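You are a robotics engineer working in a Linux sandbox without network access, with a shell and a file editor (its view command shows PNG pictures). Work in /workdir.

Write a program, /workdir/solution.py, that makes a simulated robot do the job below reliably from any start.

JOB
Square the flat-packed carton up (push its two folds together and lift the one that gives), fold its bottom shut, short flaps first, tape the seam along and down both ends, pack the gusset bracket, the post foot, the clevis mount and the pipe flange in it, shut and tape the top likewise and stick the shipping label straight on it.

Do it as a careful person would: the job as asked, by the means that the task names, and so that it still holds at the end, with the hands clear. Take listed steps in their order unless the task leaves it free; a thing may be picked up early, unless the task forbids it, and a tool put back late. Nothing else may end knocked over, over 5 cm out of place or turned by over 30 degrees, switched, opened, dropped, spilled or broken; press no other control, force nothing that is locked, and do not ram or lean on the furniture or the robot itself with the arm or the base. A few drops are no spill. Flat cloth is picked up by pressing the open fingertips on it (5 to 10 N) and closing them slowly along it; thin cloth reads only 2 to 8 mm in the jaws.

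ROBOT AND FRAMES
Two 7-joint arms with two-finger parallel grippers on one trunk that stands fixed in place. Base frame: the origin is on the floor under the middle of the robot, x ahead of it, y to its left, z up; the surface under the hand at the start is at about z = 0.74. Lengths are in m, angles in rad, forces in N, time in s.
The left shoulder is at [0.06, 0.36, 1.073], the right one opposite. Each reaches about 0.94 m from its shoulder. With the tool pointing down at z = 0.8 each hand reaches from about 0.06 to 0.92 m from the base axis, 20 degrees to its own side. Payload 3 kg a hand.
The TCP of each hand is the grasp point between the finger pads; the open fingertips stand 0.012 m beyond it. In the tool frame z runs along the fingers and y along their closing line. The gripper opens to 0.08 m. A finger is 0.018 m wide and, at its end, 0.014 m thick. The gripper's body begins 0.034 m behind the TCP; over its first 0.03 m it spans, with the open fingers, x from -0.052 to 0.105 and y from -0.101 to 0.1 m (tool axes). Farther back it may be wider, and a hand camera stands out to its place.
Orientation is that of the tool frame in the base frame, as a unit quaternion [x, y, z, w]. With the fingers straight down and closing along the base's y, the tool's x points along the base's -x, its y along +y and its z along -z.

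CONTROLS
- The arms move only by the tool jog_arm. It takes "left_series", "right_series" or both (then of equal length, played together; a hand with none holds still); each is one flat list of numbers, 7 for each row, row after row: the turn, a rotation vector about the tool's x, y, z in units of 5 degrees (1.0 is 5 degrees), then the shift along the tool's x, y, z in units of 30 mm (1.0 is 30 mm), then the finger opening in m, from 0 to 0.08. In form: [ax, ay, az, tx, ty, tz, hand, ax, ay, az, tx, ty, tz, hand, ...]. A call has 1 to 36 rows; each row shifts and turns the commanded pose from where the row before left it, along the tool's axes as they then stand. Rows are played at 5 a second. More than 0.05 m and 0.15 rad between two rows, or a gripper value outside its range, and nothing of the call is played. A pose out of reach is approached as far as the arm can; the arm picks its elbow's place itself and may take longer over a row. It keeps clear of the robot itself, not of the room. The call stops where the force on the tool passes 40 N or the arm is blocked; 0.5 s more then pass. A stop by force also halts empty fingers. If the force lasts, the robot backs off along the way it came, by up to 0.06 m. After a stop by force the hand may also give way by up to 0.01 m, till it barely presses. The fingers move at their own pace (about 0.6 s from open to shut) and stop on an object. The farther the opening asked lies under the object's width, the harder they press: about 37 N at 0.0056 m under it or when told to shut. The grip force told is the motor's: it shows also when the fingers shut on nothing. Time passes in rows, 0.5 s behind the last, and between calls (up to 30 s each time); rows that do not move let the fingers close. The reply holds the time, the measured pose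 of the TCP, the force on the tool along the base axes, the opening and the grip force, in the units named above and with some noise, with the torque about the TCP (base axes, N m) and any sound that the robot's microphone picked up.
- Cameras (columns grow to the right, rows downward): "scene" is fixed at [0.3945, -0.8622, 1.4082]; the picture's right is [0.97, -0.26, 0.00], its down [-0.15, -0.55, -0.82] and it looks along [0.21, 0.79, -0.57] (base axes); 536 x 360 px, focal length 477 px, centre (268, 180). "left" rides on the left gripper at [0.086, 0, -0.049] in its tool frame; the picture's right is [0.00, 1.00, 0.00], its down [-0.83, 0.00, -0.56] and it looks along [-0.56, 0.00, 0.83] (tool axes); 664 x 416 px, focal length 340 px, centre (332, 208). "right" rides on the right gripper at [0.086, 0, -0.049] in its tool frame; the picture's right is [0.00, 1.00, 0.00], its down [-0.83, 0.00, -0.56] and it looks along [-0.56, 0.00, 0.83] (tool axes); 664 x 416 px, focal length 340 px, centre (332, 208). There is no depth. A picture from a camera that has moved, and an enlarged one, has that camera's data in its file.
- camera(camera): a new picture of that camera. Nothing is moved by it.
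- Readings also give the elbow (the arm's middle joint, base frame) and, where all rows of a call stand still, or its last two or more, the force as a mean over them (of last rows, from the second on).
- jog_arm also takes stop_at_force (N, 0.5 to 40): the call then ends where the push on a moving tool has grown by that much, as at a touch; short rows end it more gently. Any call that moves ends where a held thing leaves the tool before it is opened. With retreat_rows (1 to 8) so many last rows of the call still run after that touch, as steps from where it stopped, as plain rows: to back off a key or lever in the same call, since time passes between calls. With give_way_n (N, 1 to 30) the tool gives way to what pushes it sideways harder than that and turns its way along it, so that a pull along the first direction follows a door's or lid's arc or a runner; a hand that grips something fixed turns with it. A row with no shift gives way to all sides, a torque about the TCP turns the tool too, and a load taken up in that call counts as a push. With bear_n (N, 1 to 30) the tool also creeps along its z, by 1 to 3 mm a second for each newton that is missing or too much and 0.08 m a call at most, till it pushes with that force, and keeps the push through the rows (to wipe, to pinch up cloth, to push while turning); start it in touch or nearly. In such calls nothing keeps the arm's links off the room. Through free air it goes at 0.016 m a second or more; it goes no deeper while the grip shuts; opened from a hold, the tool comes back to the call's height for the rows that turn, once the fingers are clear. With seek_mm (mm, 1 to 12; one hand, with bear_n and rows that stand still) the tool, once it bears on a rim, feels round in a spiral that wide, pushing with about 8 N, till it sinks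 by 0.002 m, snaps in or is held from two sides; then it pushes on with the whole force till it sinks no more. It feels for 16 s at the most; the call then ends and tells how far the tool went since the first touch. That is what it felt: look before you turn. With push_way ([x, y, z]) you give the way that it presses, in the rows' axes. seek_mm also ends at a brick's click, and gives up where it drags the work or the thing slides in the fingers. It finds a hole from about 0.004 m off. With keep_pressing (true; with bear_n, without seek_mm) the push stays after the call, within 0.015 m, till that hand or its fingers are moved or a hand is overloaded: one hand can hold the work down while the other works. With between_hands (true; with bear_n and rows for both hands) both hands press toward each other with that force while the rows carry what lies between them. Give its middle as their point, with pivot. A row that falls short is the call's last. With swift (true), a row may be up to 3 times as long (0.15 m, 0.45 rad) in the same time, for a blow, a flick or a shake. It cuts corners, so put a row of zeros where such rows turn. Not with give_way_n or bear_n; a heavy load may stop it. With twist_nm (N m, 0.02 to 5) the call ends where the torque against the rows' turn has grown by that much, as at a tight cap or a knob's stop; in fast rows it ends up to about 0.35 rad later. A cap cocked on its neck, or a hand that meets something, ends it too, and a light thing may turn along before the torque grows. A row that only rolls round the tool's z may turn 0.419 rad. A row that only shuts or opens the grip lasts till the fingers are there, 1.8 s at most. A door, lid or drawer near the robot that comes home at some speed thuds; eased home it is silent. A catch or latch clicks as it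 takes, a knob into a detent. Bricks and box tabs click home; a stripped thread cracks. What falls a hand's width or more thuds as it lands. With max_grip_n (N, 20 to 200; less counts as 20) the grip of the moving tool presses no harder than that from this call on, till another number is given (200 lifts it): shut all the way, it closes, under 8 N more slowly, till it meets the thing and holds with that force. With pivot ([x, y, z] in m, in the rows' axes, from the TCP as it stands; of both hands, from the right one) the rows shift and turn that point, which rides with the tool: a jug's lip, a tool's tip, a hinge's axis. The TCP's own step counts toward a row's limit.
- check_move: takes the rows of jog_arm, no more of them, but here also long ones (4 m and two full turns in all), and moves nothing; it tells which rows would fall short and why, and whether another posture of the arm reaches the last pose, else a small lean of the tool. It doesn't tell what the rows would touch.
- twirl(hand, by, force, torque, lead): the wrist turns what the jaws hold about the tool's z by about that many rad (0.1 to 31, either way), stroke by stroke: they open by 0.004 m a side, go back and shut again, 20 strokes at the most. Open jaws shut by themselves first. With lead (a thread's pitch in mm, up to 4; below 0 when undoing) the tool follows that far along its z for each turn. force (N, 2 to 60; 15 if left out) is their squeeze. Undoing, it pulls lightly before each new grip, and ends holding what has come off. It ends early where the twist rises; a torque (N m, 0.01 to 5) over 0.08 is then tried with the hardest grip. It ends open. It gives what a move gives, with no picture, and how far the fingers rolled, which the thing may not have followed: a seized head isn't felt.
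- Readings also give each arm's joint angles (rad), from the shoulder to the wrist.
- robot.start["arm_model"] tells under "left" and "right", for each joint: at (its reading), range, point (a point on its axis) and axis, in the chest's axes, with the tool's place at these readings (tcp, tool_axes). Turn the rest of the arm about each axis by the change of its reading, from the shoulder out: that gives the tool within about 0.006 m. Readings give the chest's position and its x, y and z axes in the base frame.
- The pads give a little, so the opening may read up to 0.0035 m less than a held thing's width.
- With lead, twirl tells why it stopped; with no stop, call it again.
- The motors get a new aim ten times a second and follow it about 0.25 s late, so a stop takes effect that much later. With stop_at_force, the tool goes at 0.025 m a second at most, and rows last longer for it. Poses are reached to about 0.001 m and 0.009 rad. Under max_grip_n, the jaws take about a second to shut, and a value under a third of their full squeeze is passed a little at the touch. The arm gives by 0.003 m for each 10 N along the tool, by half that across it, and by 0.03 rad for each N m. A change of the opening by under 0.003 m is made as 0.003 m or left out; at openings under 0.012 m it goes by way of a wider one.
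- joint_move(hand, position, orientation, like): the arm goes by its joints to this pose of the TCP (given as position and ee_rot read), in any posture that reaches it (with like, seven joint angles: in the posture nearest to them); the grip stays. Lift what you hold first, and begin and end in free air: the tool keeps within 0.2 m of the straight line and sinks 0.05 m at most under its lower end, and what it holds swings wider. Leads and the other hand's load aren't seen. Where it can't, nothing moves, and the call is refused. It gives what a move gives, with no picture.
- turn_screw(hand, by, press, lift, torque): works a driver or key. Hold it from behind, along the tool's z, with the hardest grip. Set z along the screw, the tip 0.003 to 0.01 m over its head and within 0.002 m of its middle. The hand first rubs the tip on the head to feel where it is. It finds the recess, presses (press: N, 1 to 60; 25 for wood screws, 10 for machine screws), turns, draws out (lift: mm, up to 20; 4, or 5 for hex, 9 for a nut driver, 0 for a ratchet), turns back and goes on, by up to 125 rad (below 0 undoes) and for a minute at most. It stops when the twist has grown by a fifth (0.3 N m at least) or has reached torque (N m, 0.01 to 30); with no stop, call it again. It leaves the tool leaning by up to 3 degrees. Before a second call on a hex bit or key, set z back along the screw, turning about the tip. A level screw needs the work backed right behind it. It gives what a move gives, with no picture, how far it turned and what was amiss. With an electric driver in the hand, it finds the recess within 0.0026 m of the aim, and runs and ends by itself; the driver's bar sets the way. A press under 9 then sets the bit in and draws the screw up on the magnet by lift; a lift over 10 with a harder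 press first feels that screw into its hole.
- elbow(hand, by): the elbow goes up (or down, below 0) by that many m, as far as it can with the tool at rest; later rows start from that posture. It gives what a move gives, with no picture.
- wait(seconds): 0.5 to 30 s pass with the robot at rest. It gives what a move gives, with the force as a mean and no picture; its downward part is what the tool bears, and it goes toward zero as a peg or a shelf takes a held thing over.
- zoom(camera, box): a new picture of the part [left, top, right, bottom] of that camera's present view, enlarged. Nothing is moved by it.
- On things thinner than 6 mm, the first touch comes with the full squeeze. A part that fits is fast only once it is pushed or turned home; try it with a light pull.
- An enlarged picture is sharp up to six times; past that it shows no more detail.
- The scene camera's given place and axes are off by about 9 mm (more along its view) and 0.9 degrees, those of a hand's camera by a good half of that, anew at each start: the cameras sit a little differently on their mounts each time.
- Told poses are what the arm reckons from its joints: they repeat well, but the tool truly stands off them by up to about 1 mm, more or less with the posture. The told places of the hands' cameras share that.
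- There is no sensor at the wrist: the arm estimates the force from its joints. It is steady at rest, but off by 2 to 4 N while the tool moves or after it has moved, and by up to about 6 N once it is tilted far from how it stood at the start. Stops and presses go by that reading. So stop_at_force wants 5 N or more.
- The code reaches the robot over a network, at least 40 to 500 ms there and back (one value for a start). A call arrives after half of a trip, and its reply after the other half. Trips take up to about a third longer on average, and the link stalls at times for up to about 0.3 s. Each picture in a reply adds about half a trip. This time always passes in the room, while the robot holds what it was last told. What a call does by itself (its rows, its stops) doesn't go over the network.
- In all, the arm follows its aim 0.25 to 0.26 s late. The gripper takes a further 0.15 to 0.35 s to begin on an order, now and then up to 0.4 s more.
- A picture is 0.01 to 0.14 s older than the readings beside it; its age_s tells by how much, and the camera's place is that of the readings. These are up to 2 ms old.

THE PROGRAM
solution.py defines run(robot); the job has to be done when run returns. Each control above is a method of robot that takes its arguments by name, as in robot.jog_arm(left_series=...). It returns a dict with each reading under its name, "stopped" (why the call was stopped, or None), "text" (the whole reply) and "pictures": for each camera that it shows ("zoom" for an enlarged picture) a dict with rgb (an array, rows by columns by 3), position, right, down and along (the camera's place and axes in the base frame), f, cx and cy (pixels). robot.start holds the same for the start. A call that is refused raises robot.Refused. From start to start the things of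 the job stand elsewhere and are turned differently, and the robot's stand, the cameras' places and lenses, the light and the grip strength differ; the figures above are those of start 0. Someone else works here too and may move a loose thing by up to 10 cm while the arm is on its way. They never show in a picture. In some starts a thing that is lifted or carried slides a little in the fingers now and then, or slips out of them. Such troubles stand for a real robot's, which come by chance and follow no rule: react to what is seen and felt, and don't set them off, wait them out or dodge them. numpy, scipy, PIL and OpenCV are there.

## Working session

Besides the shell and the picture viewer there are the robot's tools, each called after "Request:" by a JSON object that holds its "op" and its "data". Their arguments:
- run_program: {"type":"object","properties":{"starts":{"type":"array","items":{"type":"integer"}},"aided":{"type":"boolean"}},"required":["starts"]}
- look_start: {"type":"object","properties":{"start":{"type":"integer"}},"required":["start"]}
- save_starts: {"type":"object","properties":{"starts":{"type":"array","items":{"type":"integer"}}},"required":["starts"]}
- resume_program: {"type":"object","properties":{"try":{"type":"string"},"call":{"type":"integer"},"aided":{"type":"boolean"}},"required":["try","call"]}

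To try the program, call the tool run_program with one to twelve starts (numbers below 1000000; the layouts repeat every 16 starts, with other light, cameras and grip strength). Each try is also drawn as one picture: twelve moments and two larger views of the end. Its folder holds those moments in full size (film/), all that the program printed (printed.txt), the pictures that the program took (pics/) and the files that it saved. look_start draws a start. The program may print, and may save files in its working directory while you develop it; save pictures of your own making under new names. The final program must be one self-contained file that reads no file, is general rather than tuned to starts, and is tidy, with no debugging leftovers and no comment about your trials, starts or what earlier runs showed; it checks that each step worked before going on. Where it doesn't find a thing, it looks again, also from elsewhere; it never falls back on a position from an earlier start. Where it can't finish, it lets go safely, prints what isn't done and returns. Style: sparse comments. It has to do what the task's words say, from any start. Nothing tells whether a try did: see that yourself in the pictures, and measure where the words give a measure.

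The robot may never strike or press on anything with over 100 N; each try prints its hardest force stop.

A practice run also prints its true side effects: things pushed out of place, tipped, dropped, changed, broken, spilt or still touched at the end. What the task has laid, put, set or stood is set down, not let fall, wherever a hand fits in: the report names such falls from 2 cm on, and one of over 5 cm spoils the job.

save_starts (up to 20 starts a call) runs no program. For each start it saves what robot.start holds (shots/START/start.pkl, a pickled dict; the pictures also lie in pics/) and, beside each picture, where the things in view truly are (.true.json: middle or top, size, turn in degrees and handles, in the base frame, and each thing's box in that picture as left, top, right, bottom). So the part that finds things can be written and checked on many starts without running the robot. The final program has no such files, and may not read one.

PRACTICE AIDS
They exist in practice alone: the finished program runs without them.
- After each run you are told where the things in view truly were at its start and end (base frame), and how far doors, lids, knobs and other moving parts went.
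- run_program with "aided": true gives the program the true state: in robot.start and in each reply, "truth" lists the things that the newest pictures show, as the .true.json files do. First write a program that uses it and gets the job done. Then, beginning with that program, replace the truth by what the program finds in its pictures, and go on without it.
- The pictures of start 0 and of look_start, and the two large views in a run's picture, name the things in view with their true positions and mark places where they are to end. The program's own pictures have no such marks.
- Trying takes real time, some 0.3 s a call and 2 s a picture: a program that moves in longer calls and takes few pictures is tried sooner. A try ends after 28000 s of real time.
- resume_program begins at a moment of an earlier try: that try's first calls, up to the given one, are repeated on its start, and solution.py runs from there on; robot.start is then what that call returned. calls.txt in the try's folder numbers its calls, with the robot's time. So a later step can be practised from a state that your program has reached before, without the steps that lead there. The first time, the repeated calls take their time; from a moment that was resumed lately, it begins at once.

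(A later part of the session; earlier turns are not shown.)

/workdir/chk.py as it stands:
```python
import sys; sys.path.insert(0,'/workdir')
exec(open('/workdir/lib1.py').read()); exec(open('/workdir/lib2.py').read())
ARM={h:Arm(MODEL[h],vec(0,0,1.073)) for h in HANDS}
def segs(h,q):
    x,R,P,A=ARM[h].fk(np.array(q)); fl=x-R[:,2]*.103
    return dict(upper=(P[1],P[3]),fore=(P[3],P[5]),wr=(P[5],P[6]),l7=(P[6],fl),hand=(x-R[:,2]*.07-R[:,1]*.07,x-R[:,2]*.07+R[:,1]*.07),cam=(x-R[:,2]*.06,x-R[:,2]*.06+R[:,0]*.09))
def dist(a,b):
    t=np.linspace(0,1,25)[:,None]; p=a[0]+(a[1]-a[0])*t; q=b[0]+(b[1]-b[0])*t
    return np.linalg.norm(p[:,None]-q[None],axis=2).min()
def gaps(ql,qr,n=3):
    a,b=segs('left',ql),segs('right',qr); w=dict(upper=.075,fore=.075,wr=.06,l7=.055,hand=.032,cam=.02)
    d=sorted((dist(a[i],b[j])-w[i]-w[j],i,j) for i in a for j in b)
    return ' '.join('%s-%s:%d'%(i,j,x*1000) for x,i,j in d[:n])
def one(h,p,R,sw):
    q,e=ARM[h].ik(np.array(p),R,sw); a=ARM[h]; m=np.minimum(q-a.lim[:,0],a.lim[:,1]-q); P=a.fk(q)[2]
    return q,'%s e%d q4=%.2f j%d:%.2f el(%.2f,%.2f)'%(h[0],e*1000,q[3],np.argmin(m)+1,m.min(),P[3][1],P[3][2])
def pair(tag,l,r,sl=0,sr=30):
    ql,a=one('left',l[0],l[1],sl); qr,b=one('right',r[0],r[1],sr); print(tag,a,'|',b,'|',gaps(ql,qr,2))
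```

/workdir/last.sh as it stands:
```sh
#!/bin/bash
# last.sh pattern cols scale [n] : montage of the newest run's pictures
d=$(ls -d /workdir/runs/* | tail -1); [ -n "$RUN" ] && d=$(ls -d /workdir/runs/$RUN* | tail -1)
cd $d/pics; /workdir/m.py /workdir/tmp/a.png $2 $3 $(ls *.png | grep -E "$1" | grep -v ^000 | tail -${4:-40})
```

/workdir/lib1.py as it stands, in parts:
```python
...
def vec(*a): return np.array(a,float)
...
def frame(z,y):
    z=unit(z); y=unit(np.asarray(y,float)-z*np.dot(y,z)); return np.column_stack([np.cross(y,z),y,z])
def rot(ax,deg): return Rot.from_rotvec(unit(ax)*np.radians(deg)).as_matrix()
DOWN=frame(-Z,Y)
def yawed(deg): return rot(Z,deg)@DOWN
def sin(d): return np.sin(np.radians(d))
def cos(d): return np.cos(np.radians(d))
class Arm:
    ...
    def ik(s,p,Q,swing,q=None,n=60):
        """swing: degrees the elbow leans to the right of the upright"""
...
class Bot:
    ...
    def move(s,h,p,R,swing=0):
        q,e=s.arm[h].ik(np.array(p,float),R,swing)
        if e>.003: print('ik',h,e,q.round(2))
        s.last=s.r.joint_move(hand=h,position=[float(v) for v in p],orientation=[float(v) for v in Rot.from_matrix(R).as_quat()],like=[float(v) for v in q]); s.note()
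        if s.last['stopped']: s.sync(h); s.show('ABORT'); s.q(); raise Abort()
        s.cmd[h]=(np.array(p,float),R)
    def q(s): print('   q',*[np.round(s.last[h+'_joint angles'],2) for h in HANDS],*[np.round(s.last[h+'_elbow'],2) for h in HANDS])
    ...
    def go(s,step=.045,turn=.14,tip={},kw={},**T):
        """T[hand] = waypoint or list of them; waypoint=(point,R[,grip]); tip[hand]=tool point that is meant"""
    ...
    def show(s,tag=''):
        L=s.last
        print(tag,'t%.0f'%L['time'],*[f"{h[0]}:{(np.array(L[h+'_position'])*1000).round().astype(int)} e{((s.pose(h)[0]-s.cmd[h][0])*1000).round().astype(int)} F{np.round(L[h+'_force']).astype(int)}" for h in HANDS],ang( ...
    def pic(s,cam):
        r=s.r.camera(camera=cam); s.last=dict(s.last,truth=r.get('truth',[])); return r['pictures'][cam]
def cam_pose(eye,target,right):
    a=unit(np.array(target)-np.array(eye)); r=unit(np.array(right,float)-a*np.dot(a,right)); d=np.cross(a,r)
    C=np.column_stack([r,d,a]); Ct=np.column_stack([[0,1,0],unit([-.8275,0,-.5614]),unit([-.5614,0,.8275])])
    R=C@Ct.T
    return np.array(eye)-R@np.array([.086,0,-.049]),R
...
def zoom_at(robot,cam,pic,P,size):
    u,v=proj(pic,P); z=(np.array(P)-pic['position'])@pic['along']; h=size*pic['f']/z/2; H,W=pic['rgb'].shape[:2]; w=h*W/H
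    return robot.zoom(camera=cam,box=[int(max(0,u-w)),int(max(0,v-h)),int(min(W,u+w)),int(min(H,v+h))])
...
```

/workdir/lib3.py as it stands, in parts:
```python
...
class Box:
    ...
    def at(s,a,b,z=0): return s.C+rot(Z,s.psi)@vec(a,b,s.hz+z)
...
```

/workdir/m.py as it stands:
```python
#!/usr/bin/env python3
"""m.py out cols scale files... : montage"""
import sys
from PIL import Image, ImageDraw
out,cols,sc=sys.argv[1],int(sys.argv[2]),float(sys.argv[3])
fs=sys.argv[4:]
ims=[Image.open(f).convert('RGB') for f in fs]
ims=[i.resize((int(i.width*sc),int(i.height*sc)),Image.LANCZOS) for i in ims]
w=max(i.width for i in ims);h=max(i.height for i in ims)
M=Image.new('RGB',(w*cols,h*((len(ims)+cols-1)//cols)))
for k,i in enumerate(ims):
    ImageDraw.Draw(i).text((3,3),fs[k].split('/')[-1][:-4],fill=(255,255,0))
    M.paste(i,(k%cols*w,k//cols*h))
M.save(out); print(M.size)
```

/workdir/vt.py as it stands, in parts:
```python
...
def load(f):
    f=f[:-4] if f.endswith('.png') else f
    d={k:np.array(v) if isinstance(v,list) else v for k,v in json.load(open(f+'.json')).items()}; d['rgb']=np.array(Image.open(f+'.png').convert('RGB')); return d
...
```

View /workdir/tmp/a.png

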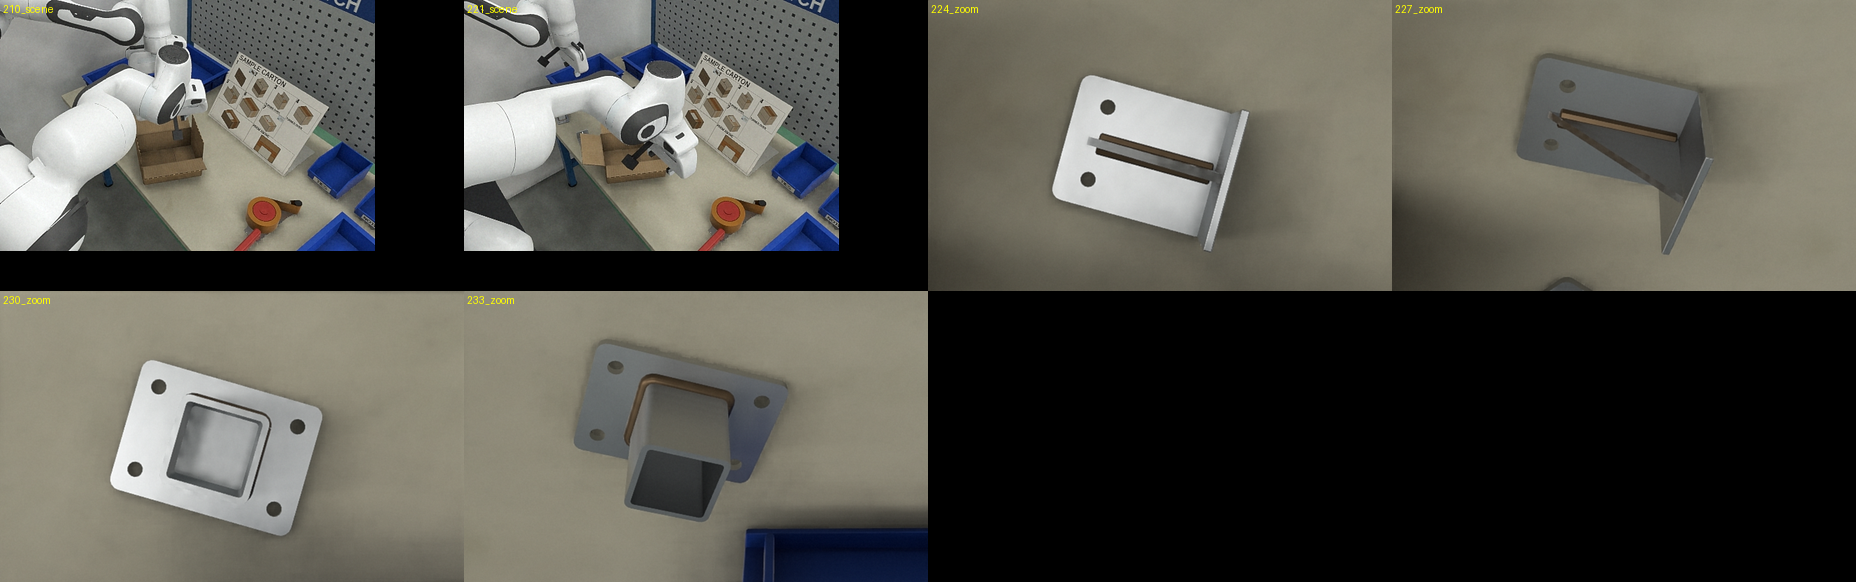

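```bash
cd /workdir && cat > tmp/e18.py <<'E'
def main(robot):
    b=Bot(robot); x=Box((.601,-.1795,0),-29,.843)
    b.move('left',(.55,.1,1.0),DOWN)
    for P,sz in (((.642,.018,.759),.1),((.655,.166,.758),.1)):
        P=vec(*P)
        for eye,r in ((P+vec(-.07,0.03,.24),Y),(P+vec(-.17,0,.2),Y)):
            p,R=cam_pose(eye,P,r); b.go(left=(p,R)); zoom_at(robot,'left',b.pic('left'),P,sz)
    P=vec(.73,.06,.815)
    for eye,r in ((P+vec(-.12,0,.2),Y),(P+vec(-.05,.22,.07),X)):
        p,R=cam_pose(eye,P,r); print(p)
        try: b.move('left',p+.1*Z,R); b.go(left=(p,R)); zoom_at(robot,'left',b.pic('left'),P,.16); b.go(left=(p+.15*Z,R))
        except robot.Refused as e: print(e)
    b.move('left',(.55,.1,1.0),DOWN)
    def pack(c,az,w,e,gam,z):
        R=yawed(az)@rot(Y,-gam); p=vec(*c,.778)
        b.go(left=[(p+.2*Z,R,w+.02),(p+.03*Z,R)]); b.go(left=(p,R),step=.01); b.go(left=[(p,R,0)]*3); b.show('grip'); print(b.last['left_opening'])
        Q=rot(Z,x.psi)@rot(Y,-12*np.sign(e[0]))@yawed(-90)@rot(Y,-gam); q=x.at(*e); q[2]=z
        b.go(left=[(p+.19*Z,R),(vec(*q[:2],.95),Q),(vec(*q[:2],.85),Q)],step=.03); b.show('over'); b.pic('left')
        b.go(left=(q,Q),step=.005,kw=dict(stop_at_force=6)); b.show('in'); b.pic('left'); b.pic('scene')
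        b.go(left=[(None,None,w+.01)]*3); b.go(left=(b.cmd['left'][0]+.16*Z,None),step=.02); b.pic('left')
    b.move('right',(.45,-.6,1.1),DOWN,20)
    pack((.511,.21),-106-90+0,.028,(-.042,-.034),0,.79)
    pack(vec(.517,.029)+.0285*vec(cos(75),sin(75)),-105,.048,(-.042,.034+.0285),15,.79)
E
cat lib1.py lib2.py lib3.py tmp/e18.py > solution.py; grep -n camera runs/038_start10/calls.txt | tail -6; python3 -c "
exec(open('chk.py').read()); print((yawed(0)@rot(Y,-15)).round(2))"
```

```text
164:164 322.7 s camera
174:174 346.9 s camera
176:176 349.6 s camera
179:179 352.9 s camera
182:182 355.7 s camera
185:185 358.5 s camera
[[-0.97  0.    0.26]
 [ 0.    1.    0.  ]
 [-0.26  0.   -0.97]]
```

```bash
cd /workdir && sed -i 's/rot(Y,-gam)/rot(Y,gam)/g; s/(-.042,-.034),0,.79/(-.042,.04),15,.79/; s/(-.042,.034+.0285),15,.79)/(.042,-.008),10,.79)/' tmp/e18.py; cat lib1.py lib2.py lib3.py tmp/e18.py > solution.py; python3 -c "
exec(open('chk.py').read()); print((rot(Y,-12)@X).round(2))"
```

```text
[0.98 0.   0.21]
```

Request:
{"op": "resume_program", "data": {"try": "038_start10", "call": 174, "aided": true}}

```text
start 10: the program ran to its end; ended at 382 s after 26 calls; force stops 0; side effects: none; picture: runs/039_start10/film.png
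truly, at the start (base frame, m): flat-packed carton middle [0.64, -0.175, 0.742], turned -90.0 degrees; gusset bracket middle [0.517, 0.029, 0.759], turned -105.0 degrees; flat-packed carton inside top [0.595, -0.175, 0.818], turned -90.0 degrees; post foot middle [0.511, 0.21, 0.759], turned -106.0 degrees; clevis mount middle [0.642, 0.018, 0.759], turned -134.0 degrees; pipe flange middle [0.655, 0.166, 0.758], turned 30.0 degrees; shipping label middle [0.75, 0.06, 0.815], turned -90.0 degrees; flat-packed carton back wall middle [0.64, -0.325, 0.751], turned to 178.0 degrees (shut 90.0, open 0.0); flat-packed carton back bottom flap middle [0.551, -0.325, 0.751], turned to 0.0 degrees (shut 90.0, open 0.0); flat-packed carton back top flap middle [0.729, -0.325, 0.751], turned to 0.0 degrees (shut 90.0, open 0.0); flat-packed carton front bottom flap middle [0.551, -0.175, 0.742], turned to 0.0 degrees (shut 90.0, open 0.0); flat-packed carton left wall middle [0.64, -0.145, 0.748], turned to 2.0 degrees (shut 90.0, open 0.0); flat-packed carton left bottom flap middle [0.555, -0.145, 0.748], turned to 0.0 degrees (shut 90.0, open 0.0); small crate middle [0.71, 0.33, 0.777], turned 1.0 degrees; flat-packed carton front top flap middle [0.729, -0.175, 0.742], turned to 0.0 degrees (shut 90.0, open 0.0); red tape gun middle [0.664, -0.573, 0.769], turned 5.0 degrees
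truly, at the end (base frame, m): flat-packed carton middle [0.566, -0.248, 0.792], turned 151.0 degrees; gusset bracket middle [0.517, 0.029, 0.759], turned -105.0 degrees; post foot middle [0.511, 0.21, 0.759], turned -106.0 degrees; clevis mount middle [0.642, 0.018, 0.759], turned -134.0 degrees; pipe flange middle [0.655, 0.166, 0.758], turned 30.0 degrees; shipping label middle [0.75, 0.06, 0.815], turned -90.0 degrees; small crate middle [0.71, 0.33, 0.777], turned 1.0 degrees; flat-packed carton back top flap middle [0.653, -0.08, 0.857], turned to -67.8 degrees (shut 90.0, open 0.0); flat-packed carton right top flap middle [0.476, -0.111, 0.853], turned to -69.1 degrees (shut 90.0, open 0.0); label feeder middle [0.776, 0.06, 0.777], turned -90.0 degrees; flat-packed carton right wall middle [0.508, -0.127, 0.792], turned to 87.4 degrees (shut 90.0, open 0.0); flat-packed carton back wall middle [0.636, -0.111, 0.792], turned to 92.6 degrees (shut 90.0, open 0.0); red tape gun middle [0.667, -0.572, 0.769], turned 5.0 degrees; flat-packed carton front top flap middle [0.549, -0.279, 0.857], turned to -68.9 degrees (shut 90.0, open 0.0); flat-packed carton right bottom flap middle [0.542, -0.145, 0.746], turned to 89.8 degrees (shut 90.0, open 0.0); flat-packed carton back bottom flap middle [0.617, -0.145, 0.742], turned to 90.0 degrees (shut 90.0, open 0.0)
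truly, parts that move: flat-packed carton back wall turns from 90 (shut) to 0 (open) degrees: 178 at the start, 92.6 to 178 on the way, 92.6 at the end; flat-packed carton back bottom flap turns from 90 (shut) to 0 (open) degrees: 0 at the start, 0 to 90.1 on the way, 90 at the end; flat-packed carton back top flap turns from 90 (shut) to 0 (open) degrees: 0 at the start, -68.3 to 0 on the way, -67.8 at the end; flat-packed carton front bottom flap turns from 90 (shut) to 0 (open) degrees: 0 at the start, 0 to 90.1 on the way, 90.1 at the end; flat-packed carton left wall turns from 90 (shut) to 0 (open) degrees: 2 at the start, 2 to 87.4 on the way, 87.4 at the end; flat-packed carton left bottom flap turns from 90 (shut) to 0 (open) degrees: 0 at the start, 0 to 89.8 on the way, 89.8 at the end; flat-packed carton front top flap turns from 90 (shut) to 0 (open) degrees: 0 at the start, -69.4 to 0 on the way, -68.9 at the end; flat-packed carton left top flap turns from 90 (shut) to 0 (open) degrees: -1 at the start, -134.2 to -1 on the way, -69 at the end
[0.6931397  0.06       0.96128975]
[0.69880262 0.18403121 0.90027918]
   > left hand out of reach, approached as far as the arm can: row 20 (row 20: joint 7 at its end (1 is at the shoulder); short by 0.004 m and 0.105 rad)
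ABORT t382 l:[515 200 979] e[0 0 0] F[ 1 -1 -1] r:[ 450 -600 1100] e[0 0 0] F[ 0 -1  0] C[0.566, -0.248, 0.792] y151 t90 bt:-68 bw:93 ft:-69 rB:90 rt:-69 rw:87 
   q [-1.18 -1.28  1.37  2.47  1.45  1.32  2.07] [ 0.28 -0.41 -0.76  2.3  -0.3   1.17 -0.31] [0.02 0.05 1.18] [ 0.01 -0.43  1.39]
```

```bash
cd /workdir && ./last.sh 'zoom|scene|left' 5 0.6 20
```

```text
(1990, 747)
```

View /workdir/tmp/a.png

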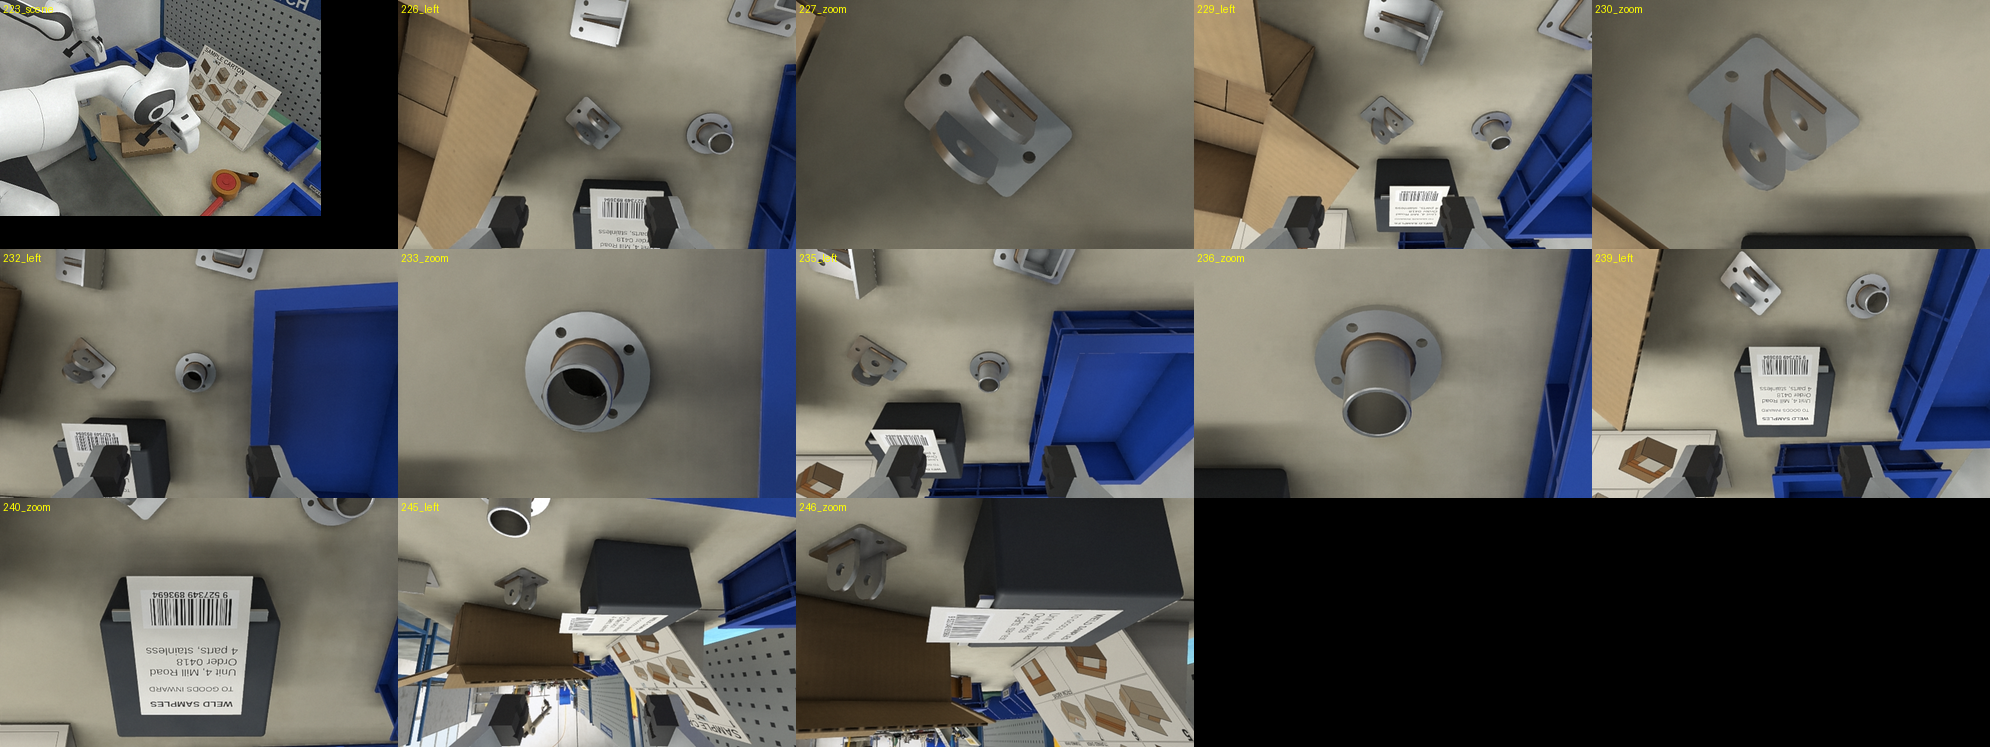

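```bash
cd /workdir && python3 - <<'E'
import json,glob
for s in range(16):
    T={}
    for f in glob.glob(f'shots/{s}/pics/*.true.json'):
        for t in json.load(open(f))['things']: T[t['name']]=t
    print(s,*[f"{n.split()[0][:4]}({T[n]['centre'][0]:.2f},{T[n]['centre'][1]:.2f},{T[n]['yaw']:.0f})" for n in ('gusset bracket','post foot','clevis mount','pipe flange','shipping label','red tape gun') if n in T])
E
cat > tmp/e18.py <<'E'
def main(robot):
    b=Bot(robot); x=Box((.601,-.1795,0),-29,.843)
    b.move('right',(.45,-.6,1.1),DOWN,20)
    def pack(c,az,w,e,gam,z,top=.778):
        R=yawed(az)@rot(Y,gam); p=vec(*c,top)
        b.move('left',p+.22*Z,R)
        b.go(left=(p+.03*Z,R,w+.02)); b.go(left=(p,R),step=.01); b.go(left=[(p,R,0)]*3); b.show('grip'); print(b.last['left_opening'])
        Q=rot(Z,x.psi)@rot(Y,-12*np.sign(e[0]))@yawed(-90)@rot(Y,gam); q=x.at(*e); q[2]=z
        b.go(left=(p+.22*Z,R),step=.03); b.move('left',vec(*q[:2],1.),Q); b.go(left=(vec(*q[:2],.85),Q),step=.03); b.show('over')
        b.go(left=(q,Q),step=.005,kw=dict(stop_at_force=6)); b.show('in'); b.pic('left'); b.pic('scene'); print([(n,t['centre']) for n,t in T(b.last).items() if 'C' not in n and abs(t['centre'][1]+.18)<.15])
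        b.go(left=[(None,None,w+.01)]*3); b.go(left=(b.cmd['left'][0]+.2*Z,None),step=.02); b.pic('left')
    pack((.511,.21),-106-90+0,.028,(-.042,.04),15,.79)
    pack(vec(.517,.029)+.0285*vec(cos(75),sin(75)),-105,.048,(.042,-.008),10,.79)
    pack((.642,.018),-134,.028,(.042,.035),15,.79,.775)
    pack((.655,.166),-90,.027,(-.042,-.018),0,.79,.776)
E
cat lib1.py lib2.py lib3.py tmp/e18.py > solution.py
```

```text
0 guss(0.48,-0.09,95) post(0.45,0.17,-78) clev(0.46,0.05,125) pipe(0.57,0.16,127) ship(0.70,0.06,-90)
1 guss(0.44,0.13,-109) post(0.49,0.26,-90) clev(0.55,0.15,-163) pipe(0.58,0.28,-107) ship(0.68,0.22,-109)
2 guss(0.66,0.04,-94) post(0.64,0.14,-84) clev(0.77,0.07,177) pipe(0.74,0.15,-90) ship(0.88,0.11,-74)
3 guss(0.56,-0.01,142) post(0.53,0.08,-94) clev(0.70,0.04,71) pipe(0.70,0.15,138) ship(0.80,0.06,-90)
4 guss(0.53,0.03,-82) post(0.49,0.12,104) clev(0.63,-0.03,145) pipe(0.61,0.13,-143) ship(0.75,0.06,-90)
5 guss(0.49,0.01,154) post(0.56,0.20,-58) clev(0.68,0.21,-8) pipe(0.57,0.10,-161) ship(0.70,0.11,-90)
6 guss(0.57,-0.10,-64) post(0.54,0.14,73) clev(0.68,-0.03,133) pipe(0.67,0.13,-115) ship(0.78,0.03,-94)
7 guss(0.59,0.07,156) post(0.60,0.18,151) clev(0.72,0.07,155) pipe(0.71,0.15,149) ship(0.85,0.06,-90)
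8 guss(0.57,0.01,-21) post(0.59,0.16,40) clev(0.67,-0.03,-165) pipe(0.69,0.10,47) ship(0.84,0.02,-68) red(0.69,-0.55,23)
9 guss(0.53,0.01,-77) post(0.54,0.14,-133) clev(0.64,0.04,-62) pipe(0.65,0.17,52) ship(0.77,0.07,-108)
10 guss(0.52,0.03,-105) post(0.51,0.21,-106) clev(0.64,0.02,-134) pipe(0.66,0.17,30) ship(0.75,0.06,-90) red(0.66,-0.57,5)
11 guss(0.64,0.07,132) post(0.53,0.16,168) clev(0.71,0.17,125) pipe(0.54,0.02,30) ship(0.79,0.04,-121)
12 guss(0.54,0.11,-42) post(0.43,0.19,157) clev(0.38,0.29,-78) pipe(0.57,0.21,-164) ship(0.67,0.18,-112)
13 guss(0.52,0.06,74) post(0.49,0.16,-26) clev(0.64,0.05,-105) pipe(0.60,0.20,-120) ship(0.76,0.09,-94)
14 guss(0.39,0.06,108) post(0.43,0.19,-96) clev(0.52,0.04,-106) pipe(0.55,0.17,87) ship(0.65,0.11,-90)
15 guss(0.49,0.03,119) post(0.48,0.15,0) clev(0.57,0.08,-72) pipe(0.59,0.17,0) ship(0.70,0.10,-81)
```

Request:
{"op": "resume_program", "data": {"try": "038_start10", "call": 174, "aided": true}}

```text
start 10: the program ran to its end; ended at 444 s after 53 calls; force stops 0; side effects: none; picture: runs/040_start10/film.png
truly, at the start (base frame, m): flat-packed carton middle [0.64, -0.175, 0.742], turned -90.0 degrees; gusset bracket middle [0.517, 0.029, 0.759], turned -105.0 degrees; flat-packed carton inside top [0.595, -0.175, 0.818], turned -90.0 degrees; post foot middle [0.511, 0.21, 0.759], turned -106.0 degrees; clevis mount middle [0.642, 0.018, 0.759], turned -134.0 degrees; pipe flange middle [0.655, 0.166, 0.758], turned 30.0 degrees; shipping label middle [0.75, 0.06, 0.815], turned -90.0 degrees; flat-packed carton back wall middle [0.64, -0.325, 0.751], turned to 178.0 degrees (shut 90.0, open 0.0); flat-packed carton back bottom flap middle [0.551, -0.325, 0.751], turned to 0.0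 degrees (shut 90.0, open 0.0); flat-packed carton back top flap middle [0.729, -0.325, 0.751], turned to 0.0 degrees (shut 90.0, open 0.0); flat-packed carton front bottom flap middle [0.551, -0.175, 0.742], turned to 0.0 degrees (shut 90.0, open 0.0); flat-packed carton left wall middle [0.64, -0.145, 0.748], turned to 2.0 degrees (shut 90.0, open 0.0); flat-packed carton left bottom flap middle [0.555, -0.145, 0.748], turned to 0.0 degrees (shut 90.0, open 0.0); small crate middle [0.71, 0.33, 0.777], turned 1.0 degrees; flat-packed carton front top flap middle [0.729, -0.175, 0.742], turned to 0.0 degrees (shut 90.0, open 0.0); red tape gun middle [0.664, -0.573, 0.769], turned 5.0 degrees
truly, at the end (base frame, m): flat-packed carton middle [0.57, -0.254, 0.792], turned 154.0 degrees; gusset bracket middle [0.628, -0.236, 0.766], turned -115.0 degrees; flat-packed carton inside top [0.604, -0.185, 0.748], turned 154.0 degrees; post foot middle [0.576, -0.126, 0.766], turned -24.0 degrees; clevis mount middle [0.663, -0.169, 0.766], turned -118.0 degrees; pipe flange middle [0.549, -0.172, 0.765], turned 2.0 degrees; flat-packed carton right top flap middle [0.472, -0.122, 0.853], turned to -68.7 degrees (shut 90.0, open 0.0); flat-packed carton front top flap middle [0.555, -0.285, 0.857], turned to -68.4 degrees (shut 90.0, open 0.0); flat-packed carton right wall middle [0.505, -0.136, 0.792], turned to 87.4 degrees (shut 90.0, open 0.0); flat-packed carton back wall middle [0.632, -0.113, 0.792], turned to 92.6 degrees (shut 90.0, open 0.0); flat-packed carton left top flap middle [0.73, -0.244, 0.853], turned to -68.9 degrees (shut 90.0, open 0.0); flat-packed carton right bottom flap middle [0.54, -0.152, 0.745], turned to 89.7 degrees (shut 90.0, open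 0.0); flat-packed carton left wall middle [0.697, -0.23, 0.792], turned to 87.4 degrees (shut 90.0, open 0.0); flat-packed carton front bottom flap middle [0.587, -0.219, 0.742], turned to 90.0 degrees (shut 90.0, open 0.0); flat-packed carton back bottom flap middle [0.615, -0.147, 0.742], turned to 90.0 degrees (shut 90.0, open 0.0); flat-packed carton left bottom flap middle [0.662, -0.215, 0.745], turned to 89.7 degrees (shut 90.0, open 0.0)
truly, parts that move: flat-packed carton back wall turns from 90 (shut) to 0 (open) degrees: 178 at the start, 92.6 to 178 on the way, 92.6 at the end; flat-packed carton back bottom flap turns from 90 (shut) to 0 (open) degrees: 0 at the start, 0 to 90 on the way, 90 at the end; flat-packed carton back top flap turns from 90 (shut) to 0 (open) degrees: 0 at the start, -123 to 0 on the way, -69.1 at the end; flat-packed carton front bottom flap turns from 90 (shut) to 0 (open) degrees: 0 at the start, 0 to 90.1 on the way, 90 at the end; flat-packed carton left wall turns from 90 (shut) to 0 (open) degrees: 2 at the start, 2 to 87.4 on the way, 87.4 at the end; flat-packed carton left bottom flap turns from 90 (shut) to 0 (open) degrees: 0 at the start, 0 to 89.8 on the way, 89.7 at the end; flat-packed carton front top flap turns from 90 (shut) to 0 (open) degrees: 0 at the start, -68.9 to 0 on the way, -68.4 at the end; flat-packed carton right top flap turns from 90 (shut) to 0 (open) degrees: -69.1 at the start, -76.6 to -68.7 on the way, -68.7 at the end
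[('post foot', [0.579, -0.122, 0.778])]
grip t383 l:[524  57 779] e[0 0 1] F[1 0 2] r:[ 450 -600 1100] e[0 0 0] F[-1 -2  0] C[0.567, -0.252, 0.792] y152 t90 bB:90 bt:-75 bw:93 fB:90 lB:90 rB:90 rt:-69 rw:87 
0.0477
over t390 l:[ 634 -207  850] e[ 0 -1  0] F[ 0  0 -1] r:[ 450 -600 1100] e[0 0 0] F[ 0 -1  2] C[0.567, -0.252, 0.792] y152 t90 bB:90 bt:-68 bw:93 fB:90 ft:-69 lB:90 lt:-69 lw:87 rB:90 rw:87 
   > stopped in row 12 (left hand): the force on the tool changed by as much as was asked; the commanded pose now lies on the row's line, as far along as the tool got
in t393 l:[ 634 -207  794] e[0 0 0] F[-1  0  0] r:[ 450 -600 1100] e[0 0 0] F[-1 -2  2] C[0.567, -0.252, 0.792] y152 t90 bB:90 bt:-68 bw:93 fB:90 ft:-69 lB:90 lt:-76 lw:87 rB:90 rw:87 
[('gusset bracket', [0.624, -0.234, 0.775]), ('post foot', [0.578, -0.124, 0.766])]
grip t406 l:[642  18 776] e[0 0 1] F[ 0 -2  2] r:[ 450 -600 1100] e[0 0 0] F[-1 -1  1] C[0.564, -0.255, 0.792] y151 t90 bB:90 bt:-123 bw:93 fB:90 lB:90 lw:87 rB:90 rt:-69 rw:87 
0.0277
over t412 l:[ 655 -170  852] e[0 0 2] F[-1 -1 -1] r:[ 450 -600 1100] e[0 0 0] F[-1 -3 -1] C[0.571, -0.254, 0.792] y154 t90 bB:90 bt:-69 bw:93 fB:90 ft:-68 lB:90 lt:-69 lw:87 rB:90 rw:87 
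   > stopped in row 12 (left hand): the force on the tool changed by as much as was asked; the commanded pose now lies on the row's line, as far along as the tool got
in t415 l:[ 656 -171  796] e[0 0 0] F[ 0 -1 -1] r:[ 450 -600 1100] e[0 0 0] F[-1 -2  0] C[0.571, -0.254, 0.792] y154 t90 bB:90 bt:-69 bw:93 fB:90 ft:-68 lB:90 lt:-78 lw:87 rB:90 rw:87 
[('post foot', [0.575, -0.127, 0.766]), ('leaflet', [0.989, -0.28, 0.873])]
grip t429 l:[655 166 776] e[0 0 0] F[-1 -1  0] r:[ 450 -600 1100] e[0 0 0] F[-1 -2 -1] C[0.571, -0.254, 0.792] y154 t90 bB:90 bt:-69 bw:93 rB:90 rt:-69 rw:87 
0.0265
over t436 l:[ 556 -175  851] e[0 0 1] F[ 1 -1 -2] r:[ 450 -600 1100] e[0 0 0] F[-1 -2  0] C[0.571, -0.254, 0.792] y154 t90 bB:90 bt:-69 bw:93 fB:90 ft:-68 lB:90 rB:90 rt:-69 rw:87 
   > stopped in row 12 (left hand): the force on the tool changed by as much as was asked; the commanded pose now lies on the row's line, as far along as the tool got
in t439 l:[ 556 -175  801] e[0 0 0] F[ 0 -2  0] r:[ 450 -600 1100] e[0 0 0] F[-3 -2  0] C[0.57, -0.254, 0.792] y154 t90 bB:90 bt:-69 bw:93 fB:90 ft:-68 lB:90 rB:90 rt:-69 rw:87 
[('gusset bracket', [0.628, -0.236, 0.766]), ('post foot', [0.576, -0.126, 0.766]), ('clevis mount', [0.663, -0.169, 0.766]), ('pipe flange', [0.552, -0.173, 0.782])]
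```

```bash
cd /workdir && ./last.sh 'zoom|scene|left' 3 0.8 12
```

```text
(1593, 1328)
```

View /workdir/tmp/a.png

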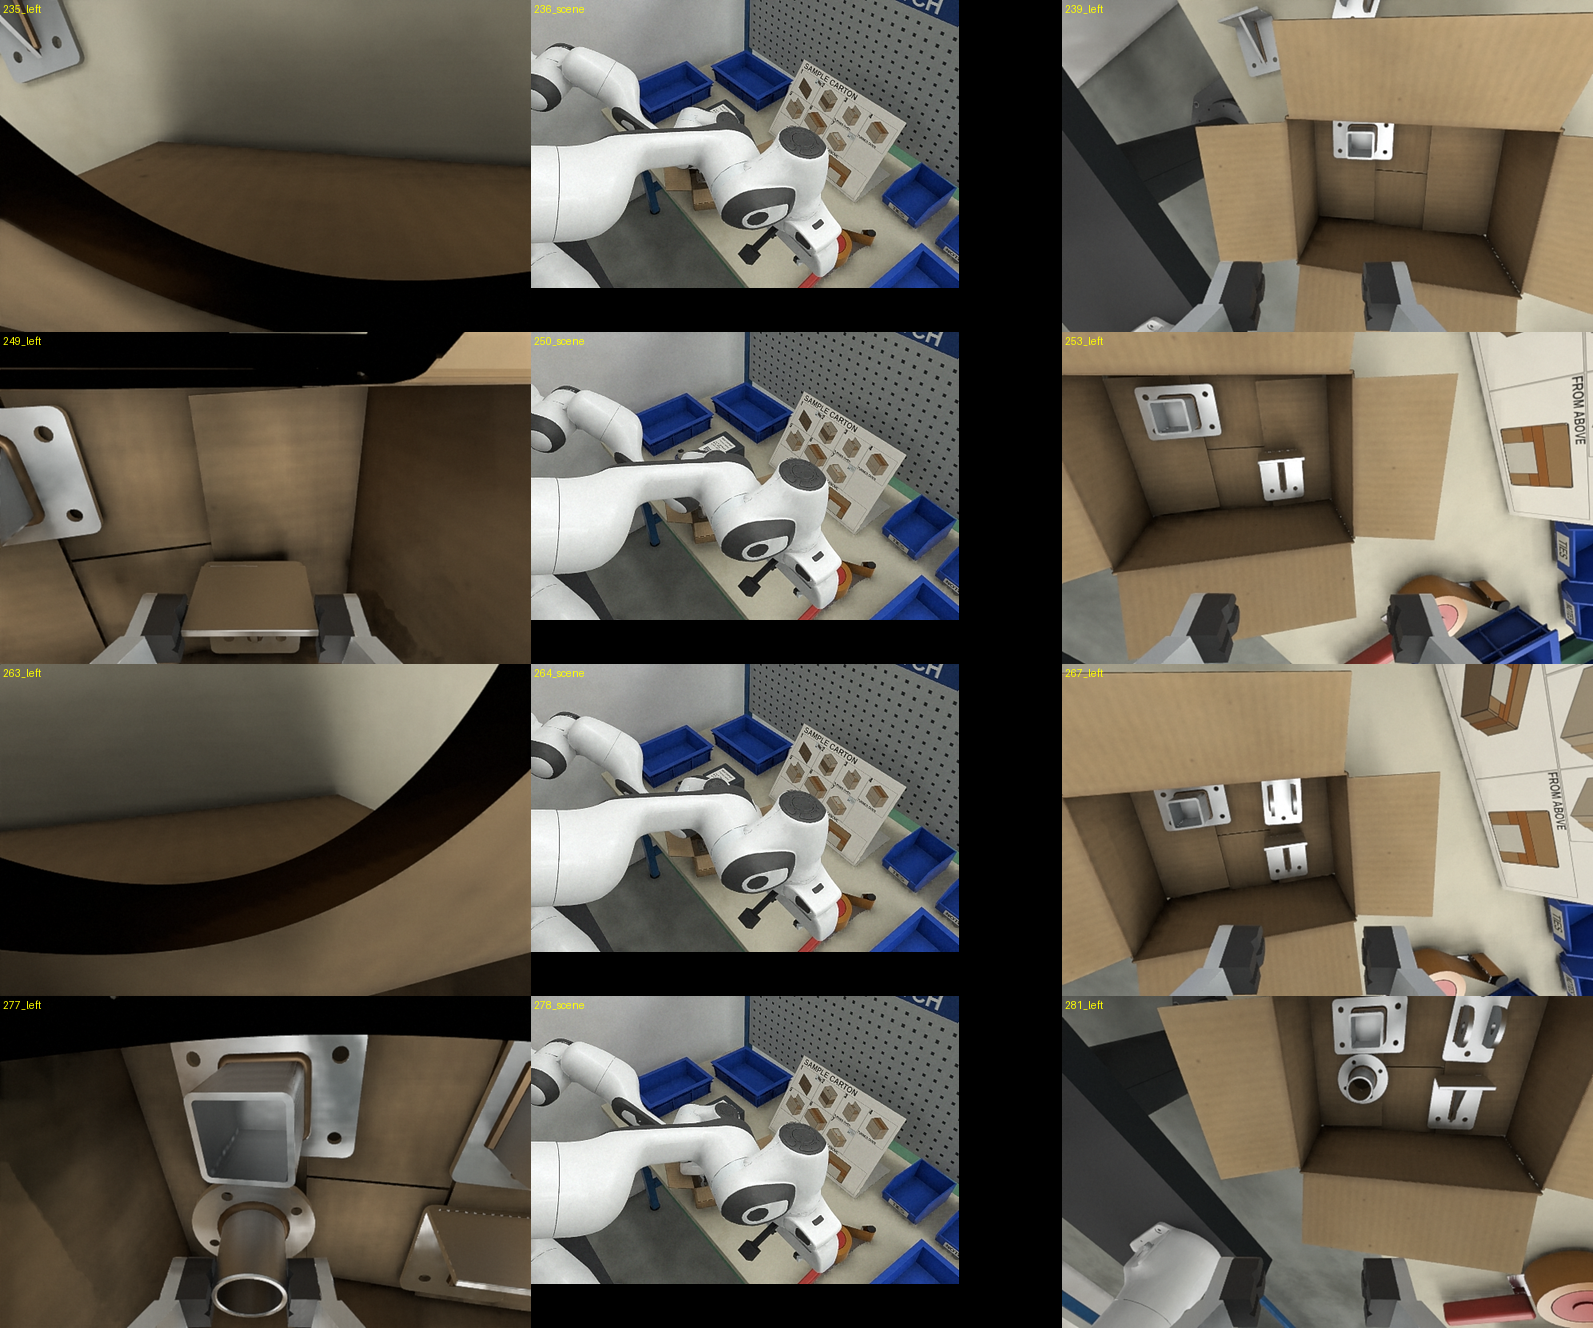

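```bash
cd /workdir
cat > tmp/c3.py <<'E'
exec(open('/workdir/chk.py').read()); exec(open('/workdir/lib3.py').read())
L=[(.70,.06,-90),(.68,.22,-109),(.88,.11,-74),(.84,.02,-68),(.79,.04,-121),(.65,.11,-90),(.85,.06,-90)]
for x,y,yaw in L:
  az=yaw+90; p=vec(x-.047*cos(az),y-.047*sin(az),.815)
  for da in (0,-30):
    out=[]
    for al in (30,45,55):
      for cam in (1,-1):
        z=rot(Z,az+da)@vec(cos(al),0,-sin(al)); yv=cam*rot(Z,az+da)@vec(sin(al),0,cos(al)); R=frame(z,yv); best=None
        for sw in (0,25,-15):
            q,e=ARM['left'].ik(p,R,sw); a=ARM['left']; m=np.minimum(q-a.lim[:,0],a.lim[:,1]-q); sc=m.min()-e*20
            if best is None or sc>best[0]: best=(sc,'%d%s:e%d j%d %.2f s%d'%(al,'R' if R[1,0]<0 else 'L',e*1000,np.argmin(m)+1,m.min(),sw))
        out.append(best[1])
    print(x,y,yaw,da,' | '.join(out))
E
python3 tmp/c3.py
```

```text
0.7 0.06 -90 0 30L:e0 j5 0.57 s25 | 30R:e0 j5 0.57 s25 | 45L:e0 j5 0.84 s-15 | 45R:e0 j5 0.84 s-15 | 55L:e0 j6 1.00 s-15 | 55R:e0 j7 0.78 s0
0.7 0.06 -90 -30 30L:e46 j5 0.00 s25 | 30R:e14 j5 0.00 s25 | 45L:e0 j7 0.06 s25 | 45R:e0 j5 0.46 s25 | 55L:e0 j6 0.64 s-15 | 55R:e0 j6 0.84 s25
0.68 0.22 -109 0 30L:e24 j5 0.00 s0 | 30R:e6 j5 0.00 s25 | 45L:e0 j5 0.02 s0 | 45R:e0 j5 0.34 s25 | 55L:e0 j6 0.17 s0 | 55R:e0 j5 0.75 s25
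0.68 0.22 -109 -30 30L:e0 j7 0.23 s-15 | 30R:e0 j5 0.79 s-15 | 45L:e0 j6 0.12 s-15 | 45R:e0 j4 0.89 s0 | 55L:e0 j6 0.09 s0 | 55R:e0 j4 0.90 s0
0.88 0.11 -74 0 30L:e0 j2 0.69 s0 | 30R:e0 j2 0.69 s0 | 45L:e0 j2 0.70 s0 | 45R:e0 j7 0.65 s-15 | 55L:e0 j2 0.69 s0 | 55R:e0 j7 0.34 s-15
0.88 0.11 -74 -30 30L:e0 j6 0.09 s0 | 30R:e0 j6 0.09 s0 | 45L:e0 j2 0.63 s-15 | 45R:e0 j2 0.56 s25 | 55L:e0 j6 0.70 s0 | 55R:e0 j2 0.61 s25
0.84 0.02 -68 0 30L:e0 j2 0.65 s0 | 30R:e0 j2 0.65 s0 | 45L:e0 j2 0.66 s0 | 45R:e0 j2 0.66 s0 | 55L:e0 j2 0.65 s0 | 55R:e0 j7 0.50 s-15
0.84 0.02 -68 -30 30L:e0 j6 0.22 s25 | 30R:e0 j6 0.23 s25 | 45L:e0 j2 0.69 s0 | 45R:e0 j7 0.48 s-15 | 55L:e0 j2 0.70 s0 | 55R:e0 j7 0.34 s25
0.79 0.04 -121 0 30L:e0 j5 0.07 s0 | 30R:e0 j5 0.18 s25 | 45L:e0 j6 0.27 s-15 | 45R:e0 j2 0.76 s25 | 55L:e0 j2 0.77 s25 | 55R:e0 j2 0.77 s25
0.79 0.04 -121 -30 30L:e28 j6 0.00 s-15 | 30R:e0 j2 0.88 s0 | 45L:e0 j7 0.17 s-15 | 45R:e0 j2 0.89 s0 | 55L:e0 j7 0.70 s-15 | 55R:e0 j2 0.89 s0
0.65 0.11 -90 0 30L:e0 j5 0.43 s0 | 30R:e0 j5 0.43 s0 | 45L:e0 j5 0.67 s-15 | 45R:e0 j5 0.67 s-15 | 55L:e0 j4 0.92 s-15 | 55R:e0 j4 0.92 s-15
0.65 0.11 -90 -30 30L:e36 j5 0.00 s25 | 30R:e15 j5 0.00 s25 | 45L:e8 j5 0.00 s0 | 45R:e0 j5 0.33 s25 | 55L:e0 j6 0.18 s0 | 55R:e0 j5 0.77 s25
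0.85 0.06 -90 0 30L:e0 j5 0.63 s-15 | 30R:e0 j5 0.63 s-15 | 45L:e0 j2 0.74 s0 | 45R:e0 j7 0.62 s-15 | 55L:e0 j2 0.76 s0 | 55R:e0 j7 0.20 s-15
0.85 0.06 -90 -30 30L:e0 j6 0.07 s-15 | 30R:e0 j5 0.31 s25 | 45L:e0 j7 0.62 s25 | 45R:e0 j2 0.64 s25 | 55L:e0 j6 0.69 s-15 | 55R:e0 j6 0.68 s0
```

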